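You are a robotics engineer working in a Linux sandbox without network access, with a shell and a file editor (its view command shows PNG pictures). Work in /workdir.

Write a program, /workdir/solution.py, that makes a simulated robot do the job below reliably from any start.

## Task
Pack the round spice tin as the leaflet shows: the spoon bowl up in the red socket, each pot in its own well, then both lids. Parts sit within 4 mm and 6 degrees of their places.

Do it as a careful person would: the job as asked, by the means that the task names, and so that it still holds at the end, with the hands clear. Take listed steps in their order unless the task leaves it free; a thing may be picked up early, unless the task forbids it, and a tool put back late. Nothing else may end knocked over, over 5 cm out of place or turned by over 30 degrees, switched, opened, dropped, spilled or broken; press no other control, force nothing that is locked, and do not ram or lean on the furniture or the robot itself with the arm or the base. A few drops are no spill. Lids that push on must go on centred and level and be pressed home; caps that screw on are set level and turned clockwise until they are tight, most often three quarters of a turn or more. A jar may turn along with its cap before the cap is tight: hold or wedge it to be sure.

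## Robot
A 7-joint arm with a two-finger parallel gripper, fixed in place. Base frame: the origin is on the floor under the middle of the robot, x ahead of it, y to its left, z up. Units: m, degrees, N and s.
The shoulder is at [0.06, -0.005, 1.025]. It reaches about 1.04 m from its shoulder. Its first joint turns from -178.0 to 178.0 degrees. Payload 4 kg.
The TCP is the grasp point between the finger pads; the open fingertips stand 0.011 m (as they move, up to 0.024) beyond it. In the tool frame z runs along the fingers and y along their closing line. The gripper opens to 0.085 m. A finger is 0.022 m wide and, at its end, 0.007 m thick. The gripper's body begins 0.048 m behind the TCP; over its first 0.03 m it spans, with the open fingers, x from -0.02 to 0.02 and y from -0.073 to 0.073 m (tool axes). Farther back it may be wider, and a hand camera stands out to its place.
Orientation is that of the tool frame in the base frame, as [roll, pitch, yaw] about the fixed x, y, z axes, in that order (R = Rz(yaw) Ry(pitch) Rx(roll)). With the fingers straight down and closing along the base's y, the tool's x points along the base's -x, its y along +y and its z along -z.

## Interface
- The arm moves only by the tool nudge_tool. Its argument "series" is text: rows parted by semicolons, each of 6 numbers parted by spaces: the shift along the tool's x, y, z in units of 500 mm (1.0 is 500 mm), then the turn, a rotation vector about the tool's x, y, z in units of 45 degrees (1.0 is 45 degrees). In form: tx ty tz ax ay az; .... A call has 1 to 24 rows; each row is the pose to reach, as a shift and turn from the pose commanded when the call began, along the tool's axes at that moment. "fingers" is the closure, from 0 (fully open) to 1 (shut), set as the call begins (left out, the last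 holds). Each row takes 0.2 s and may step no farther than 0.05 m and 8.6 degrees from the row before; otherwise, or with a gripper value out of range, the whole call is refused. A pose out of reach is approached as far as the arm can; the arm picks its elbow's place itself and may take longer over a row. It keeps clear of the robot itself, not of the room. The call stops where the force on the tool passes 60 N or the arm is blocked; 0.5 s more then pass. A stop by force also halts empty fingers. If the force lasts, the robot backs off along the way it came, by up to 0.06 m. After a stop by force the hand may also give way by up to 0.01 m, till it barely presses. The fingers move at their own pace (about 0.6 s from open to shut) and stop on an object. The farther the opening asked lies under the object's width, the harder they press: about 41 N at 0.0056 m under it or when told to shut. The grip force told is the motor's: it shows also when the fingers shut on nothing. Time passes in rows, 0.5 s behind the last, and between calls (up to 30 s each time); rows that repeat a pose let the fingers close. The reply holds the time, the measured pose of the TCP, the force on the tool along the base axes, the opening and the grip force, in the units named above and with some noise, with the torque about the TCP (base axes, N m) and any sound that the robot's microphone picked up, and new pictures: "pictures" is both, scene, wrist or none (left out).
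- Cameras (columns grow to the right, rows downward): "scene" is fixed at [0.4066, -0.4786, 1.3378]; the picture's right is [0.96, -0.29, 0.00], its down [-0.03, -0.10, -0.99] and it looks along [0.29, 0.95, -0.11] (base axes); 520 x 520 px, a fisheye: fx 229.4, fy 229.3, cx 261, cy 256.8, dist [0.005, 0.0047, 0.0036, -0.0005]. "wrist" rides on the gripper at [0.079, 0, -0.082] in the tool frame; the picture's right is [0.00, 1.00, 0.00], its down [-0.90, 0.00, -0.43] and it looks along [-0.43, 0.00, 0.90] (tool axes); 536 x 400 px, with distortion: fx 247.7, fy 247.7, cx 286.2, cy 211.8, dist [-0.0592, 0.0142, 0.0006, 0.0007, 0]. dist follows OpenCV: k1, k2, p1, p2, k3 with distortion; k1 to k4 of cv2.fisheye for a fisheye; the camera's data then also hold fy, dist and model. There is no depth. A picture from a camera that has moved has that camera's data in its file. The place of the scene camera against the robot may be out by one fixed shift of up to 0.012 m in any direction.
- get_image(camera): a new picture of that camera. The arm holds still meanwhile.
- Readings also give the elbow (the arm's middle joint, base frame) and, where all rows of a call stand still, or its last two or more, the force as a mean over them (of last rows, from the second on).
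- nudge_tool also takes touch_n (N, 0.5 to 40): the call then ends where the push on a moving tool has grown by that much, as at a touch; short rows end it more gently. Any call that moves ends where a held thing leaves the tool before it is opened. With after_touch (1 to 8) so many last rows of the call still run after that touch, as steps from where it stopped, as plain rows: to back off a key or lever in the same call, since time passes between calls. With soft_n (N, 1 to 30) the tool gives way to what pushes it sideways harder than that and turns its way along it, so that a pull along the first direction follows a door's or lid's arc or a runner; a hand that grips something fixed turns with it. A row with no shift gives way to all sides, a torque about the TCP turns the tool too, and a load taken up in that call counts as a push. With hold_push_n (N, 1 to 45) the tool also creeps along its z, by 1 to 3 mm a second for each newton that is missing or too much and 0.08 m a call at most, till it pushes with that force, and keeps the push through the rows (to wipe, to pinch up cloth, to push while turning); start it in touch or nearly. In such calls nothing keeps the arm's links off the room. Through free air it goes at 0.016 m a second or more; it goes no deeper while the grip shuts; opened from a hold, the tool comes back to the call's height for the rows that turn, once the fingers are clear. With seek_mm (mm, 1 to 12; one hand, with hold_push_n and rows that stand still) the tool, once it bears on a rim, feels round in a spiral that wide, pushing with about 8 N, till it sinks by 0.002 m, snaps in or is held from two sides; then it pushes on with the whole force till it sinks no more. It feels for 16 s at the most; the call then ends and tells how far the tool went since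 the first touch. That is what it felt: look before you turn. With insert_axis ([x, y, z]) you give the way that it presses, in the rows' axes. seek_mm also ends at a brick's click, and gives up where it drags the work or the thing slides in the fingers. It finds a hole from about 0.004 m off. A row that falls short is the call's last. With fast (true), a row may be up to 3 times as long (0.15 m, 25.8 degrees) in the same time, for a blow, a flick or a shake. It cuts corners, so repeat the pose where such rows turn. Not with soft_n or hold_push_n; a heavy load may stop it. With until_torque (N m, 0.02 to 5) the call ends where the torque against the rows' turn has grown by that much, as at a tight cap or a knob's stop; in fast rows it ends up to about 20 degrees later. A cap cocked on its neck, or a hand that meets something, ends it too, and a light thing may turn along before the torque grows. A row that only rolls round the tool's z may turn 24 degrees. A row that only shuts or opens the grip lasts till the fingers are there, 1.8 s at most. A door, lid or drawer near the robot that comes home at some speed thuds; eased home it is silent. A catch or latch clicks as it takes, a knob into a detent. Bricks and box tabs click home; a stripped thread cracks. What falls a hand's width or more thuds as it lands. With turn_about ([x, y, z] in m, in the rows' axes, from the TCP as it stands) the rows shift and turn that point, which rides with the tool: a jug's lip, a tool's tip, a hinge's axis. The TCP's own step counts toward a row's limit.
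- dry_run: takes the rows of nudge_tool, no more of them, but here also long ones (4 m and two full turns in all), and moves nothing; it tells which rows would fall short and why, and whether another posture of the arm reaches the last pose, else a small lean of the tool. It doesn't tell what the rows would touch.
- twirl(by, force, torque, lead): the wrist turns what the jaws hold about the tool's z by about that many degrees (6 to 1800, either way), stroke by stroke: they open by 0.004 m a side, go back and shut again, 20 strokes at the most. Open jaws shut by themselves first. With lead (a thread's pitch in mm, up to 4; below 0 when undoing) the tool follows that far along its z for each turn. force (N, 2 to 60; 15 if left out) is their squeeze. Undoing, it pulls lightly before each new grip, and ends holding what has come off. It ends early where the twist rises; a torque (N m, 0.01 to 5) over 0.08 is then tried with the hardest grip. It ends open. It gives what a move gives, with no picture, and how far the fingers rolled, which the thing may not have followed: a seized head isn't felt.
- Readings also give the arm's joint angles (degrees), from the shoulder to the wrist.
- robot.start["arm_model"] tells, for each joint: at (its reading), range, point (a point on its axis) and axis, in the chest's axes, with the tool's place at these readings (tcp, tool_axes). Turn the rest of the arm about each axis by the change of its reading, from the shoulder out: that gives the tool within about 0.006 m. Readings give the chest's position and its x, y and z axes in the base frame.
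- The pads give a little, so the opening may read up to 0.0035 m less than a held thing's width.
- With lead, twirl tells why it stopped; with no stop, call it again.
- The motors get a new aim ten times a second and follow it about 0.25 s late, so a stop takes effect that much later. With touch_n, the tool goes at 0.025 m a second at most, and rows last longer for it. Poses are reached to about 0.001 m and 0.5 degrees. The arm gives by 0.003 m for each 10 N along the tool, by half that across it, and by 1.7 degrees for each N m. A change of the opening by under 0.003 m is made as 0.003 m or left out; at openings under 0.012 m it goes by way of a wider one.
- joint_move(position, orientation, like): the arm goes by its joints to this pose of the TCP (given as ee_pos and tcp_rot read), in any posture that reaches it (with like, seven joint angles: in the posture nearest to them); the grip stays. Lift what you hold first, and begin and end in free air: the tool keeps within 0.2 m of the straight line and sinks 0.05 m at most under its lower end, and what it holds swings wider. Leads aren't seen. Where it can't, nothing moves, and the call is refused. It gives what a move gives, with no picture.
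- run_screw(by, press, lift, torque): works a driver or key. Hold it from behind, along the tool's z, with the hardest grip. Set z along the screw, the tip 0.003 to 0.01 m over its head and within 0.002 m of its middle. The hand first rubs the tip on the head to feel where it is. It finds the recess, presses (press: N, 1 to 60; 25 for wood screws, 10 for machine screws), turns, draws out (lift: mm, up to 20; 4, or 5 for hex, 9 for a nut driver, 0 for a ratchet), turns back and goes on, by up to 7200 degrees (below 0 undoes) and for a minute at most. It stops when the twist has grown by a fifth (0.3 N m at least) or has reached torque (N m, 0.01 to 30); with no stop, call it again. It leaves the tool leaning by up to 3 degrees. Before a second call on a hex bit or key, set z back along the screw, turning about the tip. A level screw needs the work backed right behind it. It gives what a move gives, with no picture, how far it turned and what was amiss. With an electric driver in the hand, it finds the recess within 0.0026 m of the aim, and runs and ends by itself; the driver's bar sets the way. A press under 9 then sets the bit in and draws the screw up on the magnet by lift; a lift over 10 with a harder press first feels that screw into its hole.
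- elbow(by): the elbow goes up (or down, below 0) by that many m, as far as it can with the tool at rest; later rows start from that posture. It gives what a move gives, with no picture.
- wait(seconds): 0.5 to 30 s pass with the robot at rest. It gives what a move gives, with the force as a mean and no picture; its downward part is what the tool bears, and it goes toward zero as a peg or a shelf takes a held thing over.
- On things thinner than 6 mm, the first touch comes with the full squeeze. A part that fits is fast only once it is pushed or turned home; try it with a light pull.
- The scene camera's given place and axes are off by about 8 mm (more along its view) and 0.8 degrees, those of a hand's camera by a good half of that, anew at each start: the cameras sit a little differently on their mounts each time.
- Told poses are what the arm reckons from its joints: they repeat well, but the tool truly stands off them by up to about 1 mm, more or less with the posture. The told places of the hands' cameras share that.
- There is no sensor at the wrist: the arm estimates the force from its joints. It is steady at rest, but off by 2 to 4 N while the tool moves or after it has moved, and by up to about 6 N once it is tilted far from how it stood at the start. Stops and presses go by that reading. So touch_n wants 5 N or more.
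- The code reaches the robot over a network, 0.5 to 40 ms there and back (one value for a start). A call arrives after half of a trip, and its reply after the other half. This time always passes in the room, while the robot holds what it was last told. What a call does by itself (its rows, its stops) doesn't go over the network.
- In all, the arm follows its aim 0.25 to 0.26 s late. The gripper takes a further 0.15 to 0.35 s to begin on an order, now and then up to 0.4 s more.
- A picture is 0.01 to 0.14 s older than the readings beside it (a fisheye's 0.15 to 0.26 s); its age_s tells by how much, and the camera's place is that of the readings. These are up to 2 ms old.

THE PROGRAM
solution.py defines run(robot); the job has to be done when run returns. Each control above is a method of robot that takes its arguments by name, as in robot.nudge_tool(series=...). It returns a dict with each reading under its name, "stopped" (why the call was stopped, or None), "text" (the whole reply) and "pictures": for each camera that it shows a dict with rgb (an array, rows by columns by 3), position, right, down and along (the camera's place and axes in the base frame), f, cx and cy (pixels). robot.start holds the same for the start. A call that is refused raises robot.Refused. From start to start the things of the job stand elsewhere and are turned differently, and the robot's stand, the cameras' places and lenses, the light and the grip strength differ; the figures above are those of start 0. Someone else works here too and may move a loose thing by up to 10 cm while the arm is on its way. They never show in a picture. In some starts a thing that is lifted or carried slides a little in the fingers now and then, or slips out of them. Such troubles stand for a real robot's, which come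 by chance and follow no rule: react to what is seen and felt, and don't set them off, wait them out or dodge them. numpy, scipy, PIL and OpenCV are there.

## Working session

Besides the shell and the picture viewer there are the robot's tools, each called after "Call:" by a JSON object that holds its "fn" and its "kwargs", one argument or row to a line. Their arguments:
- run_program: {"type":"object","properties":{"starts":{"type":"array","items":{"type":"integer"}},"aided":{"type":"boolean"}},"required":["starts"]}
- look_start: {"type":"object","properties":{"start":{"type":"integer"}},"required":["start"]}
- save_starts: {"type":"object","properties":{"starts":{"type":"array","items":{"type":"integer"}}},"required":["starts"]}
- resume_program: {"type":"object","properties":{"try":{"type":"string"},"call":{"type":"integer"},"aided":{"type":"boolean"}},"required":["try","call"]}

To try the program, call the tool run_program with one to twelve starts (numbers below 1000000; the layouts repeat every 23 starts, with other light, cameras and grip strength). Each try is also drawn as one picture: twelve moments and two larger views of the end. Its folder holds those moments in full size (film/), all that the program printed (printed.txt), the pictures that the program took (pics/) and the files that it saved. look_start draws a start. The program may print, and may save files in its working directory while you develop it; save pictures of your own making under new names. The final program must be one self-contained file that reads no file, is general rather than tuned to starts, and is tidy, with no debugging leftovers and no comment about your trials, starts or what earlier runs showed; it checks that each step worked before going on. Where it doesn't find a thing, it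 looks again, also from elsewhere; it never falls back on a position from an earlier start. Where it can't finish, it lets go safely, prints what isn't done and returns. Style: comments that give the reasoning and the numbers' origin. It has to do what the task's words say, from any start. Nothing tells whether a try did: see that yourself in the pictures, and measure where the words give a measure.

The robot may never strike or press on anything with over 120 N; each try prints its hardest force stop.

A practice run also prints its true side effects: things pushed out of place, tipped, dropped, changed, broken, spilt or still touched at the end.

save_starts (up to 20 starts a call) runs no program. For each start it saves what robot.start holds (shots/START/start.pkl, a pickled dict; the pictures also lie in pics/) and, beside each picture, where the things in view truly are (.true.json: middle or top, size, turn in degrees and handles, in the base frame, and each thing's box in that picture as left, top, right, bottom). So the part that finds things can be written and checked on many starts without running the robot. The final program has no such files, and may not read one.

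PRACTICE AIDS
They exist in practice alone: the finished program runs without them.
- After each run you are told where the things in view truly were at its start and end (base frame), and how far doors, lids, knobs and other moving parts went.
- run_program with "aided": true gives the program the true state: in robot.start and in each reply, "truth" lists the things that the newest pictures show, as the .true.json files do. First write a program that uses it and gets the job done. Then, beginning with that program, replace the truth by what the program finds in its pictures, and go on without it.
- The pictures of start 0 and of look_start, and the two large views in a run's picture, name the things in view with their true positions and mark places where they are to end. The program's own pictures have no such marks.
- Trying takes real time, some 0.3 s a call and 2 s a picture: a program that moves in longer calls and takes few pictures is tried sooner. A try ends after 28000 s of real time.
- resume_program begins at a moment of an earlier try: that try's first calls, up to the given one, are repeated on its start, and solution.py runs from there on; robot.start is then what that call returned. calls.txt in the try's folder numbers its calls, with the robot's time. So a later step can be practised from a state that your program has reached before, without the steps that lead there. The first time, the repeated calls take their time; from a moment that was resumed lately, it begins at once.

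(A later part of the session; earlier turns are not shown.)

```bash
cd /workdir && wc -l src/*.py && cat src/a_base.py src/b_vision.py
```

```text
  167 src/a_base.py
  299 src/b_vision.py
  120 src/c_things.py
  418 src/d_scene.py
   96 src/e_arm.py
  386 src/f_job.py
   62 src/z_debug.py
 1548 total
"""Packs the round spice tin as its leaflet shows: the spoon, the seven pots, then both lids.

All seeing is done with the hand camera. It first calibrates its own mount; things are then found
by fitting their known outlines to the pictures' edges, and pots are told apart by colour. Each part
is looked at before the grasp, in the hand and in its place, and is lowered by touch. A step that
fails is repeated from a new look.

Lengths are in m and angles in degrees. The parts' sizes were measured in calibrated close-ups.
"""
import copy
import itertools
from collections import Counter, namedtuple

import cv2
import numpy as np
from scipy.optimize import least_squares, linear_sum_assignment
from scipy.spatial.transform import Rotation

UP = np.array([0.0, 0.0, 1.0])


class Trouble(Exception):
    """A step did not work out."""


# ---------------------------------------------------------------------------------------- geometry

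def wrap(angle):
    return (angle + 180) % 360 - 180


def unit(angle):
    """Level unit vector(s) at that angle from x."""
    a = np.radians(angle)
    return np.stack([np.cos(a), np.sin(a), np.zeros_like(a)], -1)


def bearing(v):
    return np.degrees(np.arctan2(v[1], v[0]))


def level(v):
    """Length of the level part."""
    return np.linalg.norm(np.asarray(v)[..., :2], axis=-1)


def turn(axes, angles):
    return Rotation.from_euler(axes, angles, degrees=True).as_matrix()


def rotvec(matrix):
    return Rotation.from_matrix(matrix).as_rotvec(degrees=True)


def spin(vector):
    return Rotation.from_rotvec(vector, degrees=True).as_matrix()


class Pose(namedtuple('Pose', 'at axes')):
    """A point and three axes (the matrix's columns)."""

    def __call__(self, points):
        return self.at + np.asarray(points) @ self.axes.T

    def __matmul__(self, other):
        return Pose(self(other.at), self.axes @ other.axes)

    def inverse(self):
        return Pose(-self.axes.T @ self.at, self.axes.T)

    def shifted(self, by):
        return Pose(self.at + by, self.axes)

    def at_height(self, z):
        return Pose(np.r_[self.at[:2], z], self.axes)

    @property
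    def tilt(self):
        return np.degrees(np.arccos(np.clip(self.axes[2, 2], -1, 1)))


def upright(at, yaw=0.0):
    return Pose(np.array(at, float), turn('z', yaw))


# ----------------------------------------------------------------------------------- the arm's build

SHOULDER = np.array([0.06, -0.005, 1.025])
UPPER_ARM, FOREARM, WRIST_TO_TCP = 0.4208, 0.3143, 0.3095       # from the robot's arm model
CAMERA = np.array([0.077, 0.0, -0.082])                         # in the tool frame; for aiming only
CAMERA_TILT = 25.4                                              # toward the fingers
OPEN = 0.085
RELEASE = 0.007                                                 # added to the opening to let go
EMPTY = 0.002                                                   # the thinnest part, the spoon's bowl, reads 2.9 mm


def attitude(side, lean):
    """Tool axes with the camera toward `side` and the fingers tipped that way by `lean`."""
    return turn('z', side) @ turn('y', -lean) @ np.diag([1.0, -1.0, -1.0])


def heading(tool):
    """The `side` of a tool pose, read from its closing line."""
    return bearing(tool.axes[:, 1]) + 90


def leaning(tool):
    """The `lean` of a tool pose."""
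    return np.degrees(np.arctan2(tool.axes[2, 0], -tool.axes[2, 2]))


def azimuth(point):
    return bearing(point - SHOULDER)


def twist(tool):
    """The heading against the arm's plane, which is about the last joint's angle."""
    return wrap(heading(tool) - azimuth(tool.at))


def reachable(tool):
    """Whether the arm gets there elbow up, not quite stretched and with the wrist bent under 110.

    The upper arm has to lean forward: when it stands upright, the shoulder may flip over.
    """
    wrist = tool.at - WRIST_TO_TCP * tool.axes[:, 2] - SHOULDER
    far = np.linalg.norm(wrist)
    if not 0.3 < far < UPPER_ARM + FOREARM - 0.013:
        return False
    out = wrist / far
    along = (UPPER_ARM ** 2 - FOREARM ** 2 + far ** 2) / (2 * far)
    elbow = along * out + np.sqrt(UPPER_ARM ** 2 - along ** 2) * (UP - out * out[2]) / level(out)
    return (elbow @ unit(bearing(wrist)) > UPPER_ARM * np.sin(np.radians(5))
            and (wrist - elbow) @ tool.axes[:, 2] > FOREARM * np.cos(np.radians(110)))


def nearest(tool, allowed):
    """That pose, drawn in toward the robot or pushed out as little as it takes to be allowed."""
    out = unit(azimuth(tool.at))
    others = (tool.shifted(sign * far * out) for far in np.arange(0, 0.2, 0.005) for sign in (-1, 1))
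    return next(filter(allowed, others), tool)


def fingertip(gap):
    """How far the tips stand beyond the TCP: 11 mm when open, more as their 57 mm links swing in."""
    return 0.011 + np.sqrt(0.0571 ** 2 - (0.0376 - (OPEN - gap) / 2) ** 2) - 0.0437


def finger_pieces(gap):
    """The fingers at this opening as convex pieces, each as its corners in the tool frame."""
    y, z = gap / 2, fingertip(gap)
    pieces = [(0.0110, [(y, z), (y + 0.007, z), (y + 0.009, z - 0.038), (y, z - 0.038)]),
              (0.0140, [(y + 0.008, z - 0.030), (y + 0.031, z - 0.046), (y + 0.031, z - 0.056),
                        (y + 0.003, z - 0.050)]),
              (0.0195, [(y + 0.002, z - 0.040), (y + 0.015, z - 0.040), (0.024, -0.078), (0.006, -0.078)]),
              (0.0140, [(y + 0.018, z - 0.047), (y + 0.031, z - 0.047), (0.073, -0.072), (0.04, -0.09)])]
    return [np.array([(x, sign * py, pz) for py, pz in profile for x in (-half, half)])
            for half, profile in pieces for sign in (1, -1)]


def hand_points(gap):
    """Points all over the fingers, the wrist and the camera, for keeping clear of things."""
    fingers = [np.linspace(c, np.roll(c, 2, 0), 8).reshape(-1, 3) for c in finger_pieces(gap)]
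    fingers += [edges[::2] * (0, 1, 1) for edges in fingers]
    wrist = [0.045 * unit(np.arange(0.0, 360, 20)) + z * UP for z in np.arange(-0.075, -0.3, -0.02)]
    camera = CAMERA + list(itertools.product((-0.02, 0, 0.02), (-0.03, 0, 0.03), (-0.03, -0.01, 0.01)))
    return np.concatenate(fingers + wrist + [camera])


# ------------------------------------------------------------------------------------------ seeing

BOARD_COLOUR = np.array([0.33, 0.44, 0.57])      # as parts of the white pot's red, green and blue


def edge_field(image, seen):
    """Per pixel: the edge's direction as a doubled-angle vector, about 1 long at a clean edge; and `seen`.

    Each edge is weighed against its surroundings and the picture's own grain, so that the faint
    outline of the clear lid counts like a glaring one, whatever the light.
    """
    image = cv2.GaussianBlur(image.astype(np.float32), (0, 0), 0.9)
    gx, gy = np.atleast_3d(cv2.Scharr(image, -1, 1, 0), cv2.Scharr(image, -1, 0, 1))
    xx, yy, xy = (gx * gx).sum(2), (gy * gy).sum(2), (gx * gy).sum(2)
    power = xx + yy
    grain = np.percentile(power[seen], 30) if seen.any() else 1.0
    weight = seen / (0.5 * power + 1.5 * cv2.GaussianBlur(power, (0, 0), 2.5) + 6 * grain + 1e-3)
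    return np.dstack([(xx - yy) * weight, 2 * xy * weight, seen]).astype(np.float32)


def tool_pose(reply):
    return Pose(np.array(reply['ee_pos']), turn('xyz', reply['tcp_rot']))


class View:
    """A picture of the hand camera. `mount` is the camera's true pose as seen from its told one."""

    def __init__(self, reply, mount, white=None):
        pic = reply['pictures']['wrist']
        self.image = np.ascontiguousarray(pic['rgb'], np.uint8)
        self.lens = np.array([[pic['f'], 0, pic['cx']], [0, pic.get('fy', pic['f']), pic['cy']], [0, 0, 1.0]])
        self.dist = np.array(pic.get('dist', np.zeros(5)), float)
        u, _, vt = np.linalg.svd(np.c_[pic['right'], pic['down'], pic['along']])    # the axes come rounded
        self.camera = Pose(np.array(pic['position']), u @ vt) @ mount
        self.tool = tool_pose(reply)
        self.fields = {}
        self.seen = np.zeros(self.image.shape[:2], bool)
        self.seen[4:-4, 4:-4] = True
        for corners in finger_pieces(reply['finger_gap']):
            self.seen &= ~self.covered(self.tool(corners))
        self.white = self.find_white(white)

    def covered(self, points):
        """The pixels within the hull of these points, and 2 more all round."""
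        cover = np.zeros(self.seen.shape, np.uint8)
        cv2.fillConvexPoly(cover, cv2.convexHull(np.round(self.project(points)).astype(np.int32)), 1)
        return cv2.dilate(cover, np.ones((5, 5), np.uint8)) > 0

    def find_white(self, known):
        """What white looks like in this light, judged by the board: the bluest thing about."""
        pixels = (cv2.blur(self.image, (5, 5))[self.seen] + 1.0) / BOARD_COLOUR
        blue = np.log(pixels[:, 2] / pixels[:, 0])
        if known is None:       # a look over the table, of which the board fills a tenth
            return np.median(pixels[blue > np.percentile(blue, 94) - 0.12], 0)
        board = np.abs(blue - np.log(known[2] / known[0])) < 0.08        # only the exposure changes
        return known * (np.median(pixels[board, 1]) / known[1] if board.mean() > 0.05 else 1)

    def variant(self, image=None, seen=None):
        other = copy.copy(self)
        other.image = self.image if image is None else image
        other.seen = self.seen if seen is None else self.seen & seen
        other.fields = {}
        return other

    def brass(self):
        """The picture as green less blue, in which the spoon stands out of the grey tin and red socket."""
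        return self.variant(image=(self.image @ ([0, 100, -100] / self.white)).astype(np.float32))

    def project(self, points):
        q = (points - self.camera.at) @ self.camera.axes
        z = np.maximum(q[..., 2], 0.005)
        x, y = q[..., 0] / z, q[..., 1] / z
        r2 = np.minimum(x * x + y * y, 4.0)     # the lens model holds only inside the picture
        k1, k2, p1, p2, k3 = self.dist
        g = 1 + r2 * (k1 + r2 * (k2 + r2 * k3))
        u = x * g + 2 * p1 * x * y + p2 * (r2 + 2 * x * x)
        v = y * g + 2 * p2 * x * y + p1 * (r2 + 2 * y * y)
        return np.stack([u * self.lens[0, 0] + self.lens[0, 2], v * self.lens[1, 1] + self.lens[1, 2]], -1)

    def rays(self, pixels):
        """Unit rays through these pixels, in the camera's axes."""
        flat = cv2.undistortPointsIter(np.asarray(pixels, float).reshape(-1, 1, 2), self.lens, self.dist,
                                       None, None, (cv2.TERM_CRITERIA_COUNT, 20, 0))[:, 0]
        rays = np.c_[flat, np.ones(len(flat))]
        return rays / np.linalg.norm(rays, axis=1, keepdims=True)

    def sample(self, points):
        """The picture's values at a two-dimensional array of points, and which of those are seen."""
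        pixels = self.project(points).astype(np.float32)
        return (cv2.remap(self.image, pixels, None, cv2.INTER_LINEAR),
                cv2.remap(self.seen.astype(np.uint8), pixels, None, cv2.INTER_NEAREST) > 0)

    def field(self, blur):
        if blur not in self.fields:
            self.fields[blur] = (cv2.GaussianBlur(self.field(0), (0, 0), blur) if blur
                                 else edge_field(self.image, self.seen))
        return self.fields[blur]


def calibrate(views):
    """How the camera truly sits on its mount, which is told only to about 10 mm and 1 degree.

    With the right mount, the rays to a speck of the room from any two arm poses meet. Also gives
    the number of ray pairs that then meet within half a pixel.
    """
    sift = cv2.SIFT_create(nfeatures=1500, contrastThreshold=0.015)
    specks = []
    for view in views:
        grey = cv2.cvtColor(view.image, cv2.COLOR_RGB2GRAY)
        grey = cv2.convertScaleAbs(grey, alpha=200 / max(np.percentile(grey, 98), 1))
        keys, marks = sift.detectAndCompute(grey, view.seen.astype(np.uint8))
        if len(keys) > 10:
            # OpenCV's SIFT doubles the picture first, which shifts its points by a quarter pixel.
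            specks.append((view.camera, view.rays(np.array([k.pt for k in keys]) - 0.25), marks))
    pairs = []
    for (one, rays, marks), (other, other_rays, other_marks) in itertools.combinations(specks, 2):
        match = np.array([(m.queryIdx, m.trainIdx) for m, n in cv2.BFMatcher().knnMatch(marks, other_marks, k=2)
                          if m.distance < 0.65 * n.distance])
        if len(match) >= 8 and np.linalg.norm(one.at - other.at) > 0.03:
            pairs.append((one, rays[match[:, 0]], other, other_rays[match[:, 1]]))

    def misses(x):
        mount = Pose(x[:3] / 1000, spin(x[3:] / 10))     # mm and tenths of a degree
        out = [x / 100]                                  # keeps a poorly shown figure near zero
        for one, rays, other, other_rays in pairs:
            one, other = one @ mount, other @ mount
            a, b = rays @ one.axes.T, other_rays @ other.axes.T
            na, nb = np.cross(other.at - one.at, a), np.cross(other.at - one.at, b)
            out.append(views[0].lens[0, 0] * (na * b).sum(1) / np.sqrt((na ** 2 + nb ** 2).sum(1)))
        return np.concatenate(out)

    x = np.zeros(6)
    for pixels in (3, 1, 0.4):
        x = least_squares(misses, x, loss='cauchy', f_scale=pixels).x
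    return Pose(x[:3] / 1000, spin(x[3:] / 10)), int((np.abs(misses(x)[6:]) < 0.5).sum())


# An outline is a list of pieces. A piece takes the eye's place in the thing's own frame and gives
# points on the edges seen from there, with their directions.

def ring(radius, z, drop=0.0, count=48, centre=(0.0, 0.0)):
    """A circle about the thing's z; on the side facing the eye it shows `drop` lower (a cylinder)."""
    normals = unit(np.arange(count) * 360.0 / count)
    points = np.r_[centre[:2], z] + radius * normals

    def piece(eye):
        facing = ((eye - points) * normals).sum(1) > 0
        return points - np.outer(facing * drop, UP), np.cross(UP, normals)
    return piece


def line(start, end, count):
    points, way = np.linspace(start, end, count), np.subtract(end, start)
    return lambda eye: (points, np.tile(way / np.linalg.norm(way), (count, 1)))


def cylinder(radius, low, high, fillet, count):
    """The silhouette of a cylinder about the thing's z whose edges are rounded by `fillet`."""
    normals = unit(np.arange(3 * count) * 120.0 / count)
    ways = np.cross(UP, normals)

    def piece(eye):
        grazed = unit(bearing(eye) + np.degrees(np.arccos(min(radius / level(eye), 1))) * np.array([1, -1]))
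        parts = [(radius * grazed + z * UP, [UP, UP]) for z in np.linspace(low + fillet, high - fillet, count)]
        for z, end in ((low + fillet, -1), (high - fillet, 1)):
            cores = (radius - fillet) * normals + z * UP
            out = np.cross(ways, eye - cores)
            out /= np.linalg.norm(out, axis=1, keepdims=True) * np.where(out[:, 2:] * end > 0, 1, -1)
            shown = (out * normals).sum(1) > 0
            parts.append(((cores + fillet * out)[shown], ways[shown]))
        return [np.concatenate(part) for part in zip(*parts)]
    return piece


def seam(radius, z):
    """A line round a cylinder, as far as it faces the eye."""
    normals = unit(np.arange(0.0, 360, 7.5))

    def piece(eye):
        shown = normals[normals @ eye > radius]
        return radius * shown + z * UP, np.cross(UP, shown)
    return piece


def trace(outline, eye):
    return [np.concatenate(part) for part in zip(*(piece(eye) for piece in outline))]


def support(views, outline, pose, changes=np.zeros((1, 6)), blur=0):
    """How well the pictures' edges follow the outline: 0 by chance, 0.5 to 0.8 for the real thing.

    One figure for each change of the pose (a shift and a turn, in the pose's own axes).
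    """
    places, axes = pose(changes[:, :3])[:, None], (pose.axes @ spin(changes[:, 3:])).transpose(0, 2, 1)
    total = seen = size = 0
    for view in views:
        points, ways = trace(outline, pose.inverse()(view.camera.at))
        points = places + points @ axes
        pixels = view.project(points)
        du, dv = np.moveaxis(view.project(points + 1e-4 * ways @ axes) - pixels, -1, 0)
        field = cv2.remap(view.field(blur), pixels.astype(np.float32), None, cv2.INTER_LINEAR)
        along = (field[..., 0] * (dv * dv - du * du) - field[..., 1] * 2 * du * dv) / (du * du + dv * dv + 1e-12)
        total, seen, size = total + along.sum(1), seen + field[..., 2].sum(1), size + points.shape[1]
    # A pose gains nothing by hiding: at least a quarter of the outline counts as seen.
    return total / np.maximum(seen, size / 4)


def fit(views, outline, pose, shift, turning=(0, 0, 0), pivot=0.0, blurs=(2, 2, 1, 1, 1, 0, 0, 0, 0)):
    """The pose near this one that the edges support best, and that support.

    `shift` and `turning` tell how far off it may be along and about its own axes; it turns about a
    point `pivot` over its origin. Poses are drawn round it; the best tenth is kept and drawn round
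    again, on ever sharper edges.
    """
    rng = np.random.default_rng(0)
    scale = np.diag(np.r_[np.broadcast_to(shift, 3), turning])
    free = scale.diagonal() > 0
    scale[3:, :3] = np.cross(pivot * UP, np.radians(scale[3:, 3:]))
    mean, cover = np.zeros(6), np.eye(6)
    for blur in blurs:
        draws = rng.multivariate_normal(mean, cover, 240) * free
        # Straying costs a little, or a chance edge would settle what one picture hardly shows.
        scores = support(views, outline, pose, draws @ scale, blur) - 0.004 * (draws ** 2).sum(1)
        best = draws[np.argsort(-scores)[:24]]
        cover = 0.75 * (best - mean).T @ (best - mean) / len(best) + 0.1 * cover
        mean = best.mean(0)
    pose = pose @ Pose((mean @ scale)[:3], spin((mean @ scale)[3:]))
    return pose, float(support(views, outline, pose)[0])


def camera_advance(views, gap):
    """How much farther forward the camera sits than these views have it.

    The arm's own errors leave up to 3 mm of that to `calibrate`. The open pads, which look the same
    in all views, tell it to 0.5 mm by their apparent size.
    """
    y, z = gap / 2, fingertip(gap) + 0.0007
    corners = np.array([(0.01, y + 0.0075, z - 0.035), (0.01, y + 0.0075, z), (0.01, y, z), (-0.01, y, z),
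                        (-0.01, y, z - 0.035)])
    pads = [line(0.9 * a + 0.1 * b, 0.1 * a + 0.9 * b, 12)
            for pad in (corners, corners * (1, -1, 1)) for a, b in zip(pad, pad[1:])]
    still = views[0].variant(image=np.median([view.image for view in views], 0))
    still.seen = np.ones_like(still.seen)
    pose, score = fit([still], pads, still.tool, 0.0015)
    return (still.tool.at - pose.at) @ still.camera.axes[:, 2] if score > 0.5 else 0.0


def scan(views, outline, z, area, count, turns=(np.eye(3),), eye=UP):
    """The `count` likeliest poses with their origin at height z; `area` is two opposite corners.

    The outline is flattened onto that height as it looks from `eye`, given from its origin.
    """
    def flatten(points):
        return (eye + (points - eye) * eye[2] / (eye[2] - points[:, 2:]))[:, :2]

    step = 0.0015
    shapes = [[part @ axes.T for part in trace(outline, axes.T @ eye)] for axes in turns]
    shapes = [(flatten(points), (flatten(points + 1e-4 * ways) - flatten(points)).T) for points, ways in shapes]
    half = int(max(level(points).max() for points, _ in shapes) / step) + 2
    xs, ys = (np.arange(low - half * step, high + half * step, step) for low, high in zip(*area))
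    grid = np.stack(np.meshgrid(xs, ys, [z], indexing='ij'), -1)[:, :, 0]
    field = cv2.GaussianBlur(sum(edge_field(*view.sample(grid)) for view in views), (0, 0), 0.8)
    scores = []
    for points, ways in shapes:
        doubled = 2 * np.radians(bearing(ways))
        kernel = np.zeros((2 * half + 1, 2 * half + 1, 3), np.float32)
        np.add.at(kernel, tuple(np.round(points.T / step).astype(int) + half),
                  np.c_[np.cos(doubled), -np.sin(doubled), np.ones(len(points))])
        a, b, seen = (cv2.filter2D(field[..., k], -1, kernel[..., k])[half:-half, half:-half] for k in range(3))
        scores.append((a + b) / np.maximum(seen, len(points) * max(0.6, len(views) / 4)))
    best = np.max(scores, 0)
    peaks = np.argwhere((best == cv2.dilate(best, np.ones((13, 13), np.uint8))) & (best > 0.1))
    peaks = peaks[np.argsort(-best[tuple(peaks.T)])[:count]]
    return [Pose(grid[i + half, j + half], turns[np.argmax([s[i, j] for s in scores])]) for i, j in peaks]


def along_sight(views, outline, pose, eye):
    """For a pose seen from that eye: the height and slope that all views support best, and that support."""
    sight = pose.inverse()(eye) / (eye - pose.at)[2]
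    changes = np.array([(*sight * rise, 0, slope, 0) for rise in np.arange(-0.015, 0.016, 0.003)
                        for slope in range(-15, 16, 5)])
    scores = support(views, outline, pose, changes, 1)
    best = changes[np.argmax(scores)]
    return pose @ Pose(best[:3], spin(best[3:])), scores.max()


def colour(views, points):
    """Red less green and green less blue, as parts of the three's sum; and that sum's logarithm.

    Taken from the darker half of the samples, since the lamp's glare can whiten most of a lid.
    """
    samples = np.concatenate([values[seen] / view.white for view in views
                              for values, seen in [view.sample(points[None])]])
    if len(samples) < len(points) / 4:
        return np.full(3, 9.0)
    r, g, b = np.median(samples[np.argsort(samples.sum(1))[:len(samples) // 2 + 1]], 0) + 0.02
    return np.array([(r - g) / (r + g + b), (g - b) / (r + g + b), np.log(r + g + b)])
```

```bash
cd /workdir && cat src/c_things.py
```

```text
# -------------------------------------------------------------------------------------- the things

BOARD_HEIGHT = 0.789        # a first guess only: the height of the tin's rim settles it
BOARD_THICKNESS = 0.009
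WORK_AREA = (0.38, -0.55), (0.92, 0.85)      # the part of the table that the arm can serve

# The leaflet's steps in order, and each pot's well: its angle from the red socket, anticlockwise
# from above (None: the middle one).
WELLS = {'red': 150, 'yellow': -150, 'white': None, 'brown': 90, 'green': -90, 'orange': 30, 'black': -30}
STEPS = ['spoon', *WELLS, 'clear lid', 'steel lid']

# As `colour` gives them.
COLOURS = {'red': (0.37, 0.03, 0.2), 'yellow': (0.11, 0.26, 0.55), 'white': (-0.01, 0.0, 1.1),
           'brown': (0.10, 0.08, 0.1), 'green': (-0.10, 0.18, 0.35), 'orange': (0.28, 0.15, 0.45),
           'black': (0.0, -0.02, -0.3), 'rest': (0.08, 0.11, 0.35), 'spoon': (0.10, 0.27, -0.1)}

# The tin's frame: the origin in the middle of its rim, x toward the socket.
TIN_HEIGHT = 0.0857
TIN_FLOOR = 0.004 - TIN_HEIGHT
SOCKET_MOUTH = np.array([0.078, 0.0, 0.029 - TIN_HEIGHT])
RIM = [ring(0.0928, 0, count=64), ring(0.096, 0, count=64)]
# The spoon's handle has this play each way in the socket. It tends to tip toward the hollow's
# side, so it is stood against that side of the socket.
SPOON_PLAY = 0.0014


def well(name):
    return np.zeros(3) if WELLS[name] is None else 0.061 * unit(WELLS[name])


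def tin_inside(packed):
    """The edges that tell how the tin is turned: its empty wells and the lids of the packed pots."""
    return [ring(0.0248, TIN_FLOOR + POT.foot, 0.0058, 32, well(name)) if name in packed
            else ring(0.030, TIN_FLOOR + 0.0105, 0, 32, well(name)) for name in WELLS if WELLS[name] is not None]


def spoon_bowl(eye):
    """A flat ellipsoid beside the handle's axis, less so from the hollow's side; outlined like a stretched ball."""
    middle = np.array([-0.0004 if eye[0] < -0.5 * np.linalg.norm(eye) else -0.0015, 0, 0])
    size = np.array([0.0015, 0.008, 0.011])
    sight = (eye - middle) / size
    across = np.cross(UP, sight) / level(sight)
    upward = np.cross(sight, across) / np.linalg.norm(sight)
    c, s, _ = unit(np.arange(-60.0, 241, 12.5)).T[:, :, None]       # the handle joins below
    ways = size * (c * upward - s * across)
    return middle + size * (c * across + s * upward), ways / np.linalg.norm(ways, axis=1, keepdims=True)


def spoon_handle(length, count):
    """The handle's flanks down to `length` under the bowl's middle; it widens from 4.4 to 6.6 mm."""
    depth = np.linspace(0.013, length, count)

    def piece(eye):
        across = np.cross(UP, eye) / level(eye)
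        half = np.hypot(np.interp(depth, (0.012, 0.047), (0.0022, 0.0033)) * across[1], 0.0017 * across[0])
        middle, flank = np.outer(-depth, UP), np.outer(half, across)
        return np.r_[middle + flank, middle - flank], np.tile(UP, (2 * count, 1))
    return piece


# outline: what shows of it as it stands; held: what shows of it in the hand; foot: how far its
# origin lies over its underside; knob: how far over its origin the knob begins; width: the knob's;
# radius: its own; seat: its origin's height over the tin's rim when in place; entry: how far over
# that it begins to go in; slack: how far short of its seat it may be let go, to drop in by itself.
Kind = namedtuple('Kind', 'outline held foot knob width radius seat entry slack')

POT_TOP = [ring(0.0248, 0, 0.0058), ring(0.0072, 0.016, 0.016, 16)]         # origin: middle of its lid
POT = Kind(POT_TOP, POT_TOP + [ring(0.0245, -0.0345)], foot=0.0383, knob=0.0, width=0.0148, radius=0.0255,
           seat=TIN_FLOOR + 0.0383, entry=0.012, slack=0.005)
CLEAR_TOP = [ring(0.0922, 0, 0.002, 64), ring(0.008, 0.013, 0, 24)]
CLEAR_LID = Kind(CLEAR_TOP, CLEAR_TOP, foot=0.002, knob=0.001, width=0.016, radius=0.092,
                 seat=0.066 - TIN_HEIGHT, entry=0.022, slack=0.004)
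STEEL_TOP = [ring(0.097, 0, 0.002, 64), ring(0.0875, 0, 0, 32), ring(0.012, 0.0235, 0.019, 24)]
STEEL_LID = Kind(STEEL_TOP, STEEL_TOP, foot=0.0105, knob=0.0055, width=0.0237, radius=0.097,
                 seat=0.0885 - TIN_HEIGHT, entry=0.008, slack=0.006)
# The spoon's origin is the middle of its bowl, with x toward the back of the bowl. It has no
# knob, so it is held by the bowl's edges.
SPOON = Kind([spoon_bowl, spoon_handle(0.025, 8)],
             [spoon_bowl, spoon_handle(0.045, 14), line((0.0012, -0.002, -0.047), (0.0012, 0.002, -0.047), 10)],
             foot=0.047, knob=-0.006, width=0.016, radius=0.009, seat=TIN_FLOOR + 0.047, entry=0.025, slack=0.004)
KINDS = {'spoon': SPOON, **{name: POT for name in WELLS}, 'clear lid': CLEAR_LID, 'steel lid': STEEL_LID}

# A pot or the spoon that has fallen over lies with its x up. The likely heights of its origin over
# the board, each with its tilt: a pot may lie anyhow on the board or the wells, and in the tin on other
# pots too; the spoon may lie flat, lean or lie on something, or stick in its rest's hole.
FALLEN = 25     # a thing that stands leans by half of that at most
POT_FALLS, TIN_FALLS = ([(middle + 0.019 * np.cos(np.radians(tilt)), tilt) for tilt in range(30, 140, 15)]
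                        for middle in (0.028, 0.06))
SPOON_FALLS = [(0.005, 90), (0.005, 120), (0.025, 65), (0.028, 90), (0.05, 35)]
# A spoon that lies hollow up, as seen from the pose that fits it when taken to lie hollow down.
HOLLOW_UP = Pose(np.array([-0.002, 0, 0]), turn('zy', (180, -2.7)))
HANDLE_WIDTH = 0.006
BODY_MIDDLE, BODY_WIDTH = np.array([0, 0, -0.019]), 0.0496
LYING_POT = [cylinder(0.0248, -0.0383, 0, 0.0023, 14), seam(0.0253, -0.0065), cylinder(0.0074, 0, 0.016, 0.001, 6)]

# The spoon's rest is a 40 mm square block, 22 mm high; the spoon's tip stands 4 mm over its foot.
REST_HEIGHT = 0.022
REST = [line(0.02 * unit(a) + 0.018 * unit(a + 90), 0.02 * unit(a) - 0.018 * unit(a + 90), 12)
        for a in (0.0, 90.0, 180.0, 270.0)]

# The leaflet is an A3 sheet that leans back by 29 degrees; the origin is the middle of its foot.
LEAFLET_HALF = 0.211
LEAFLET_SLOPE = turn('y', 29) @ UP
LEAFLET = [line((0, -0.2, 0), (0, 0.2, 0), 16)] + [
    line((0, y, 0) + 0.01 * LEAFLET_SLOPE, (0, y, 0) + 0.2 * LEAFLET_SLOPE, 16) for y in (-LEAFLET_HALF, LEAFLET_HALF)]

FACE = np.concatenate([r * unit(np.arange(0.0, 360, 15)) for r in (0.012, 0.016, 0.019)])   # beside a knob
BOWL = np.array([(-0.0015, y, z) for y in np.linspace(-0.004, 0.004, 5) for z in np.linspace(-0.006, 0.006, 7)])


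def colour_miss(measured, name):
    """How far a colour lies from the named thing's, in units of the scatter between pictures.

    Glare and shade pale a colour by up to 40 % but leave its hue.
    """
    hue, bright = np.array(COLOURS[name][:2]), COLOURS[name][2]
    strength = np.clip(measured[:2] @ hue / (hue @ hue), 0.6, 1.25)
    return float(np.hypot(np.linalg.norm(measured[:2] - strength * hue) / 0.02, (measured[2] - bright) / 0.3))
```

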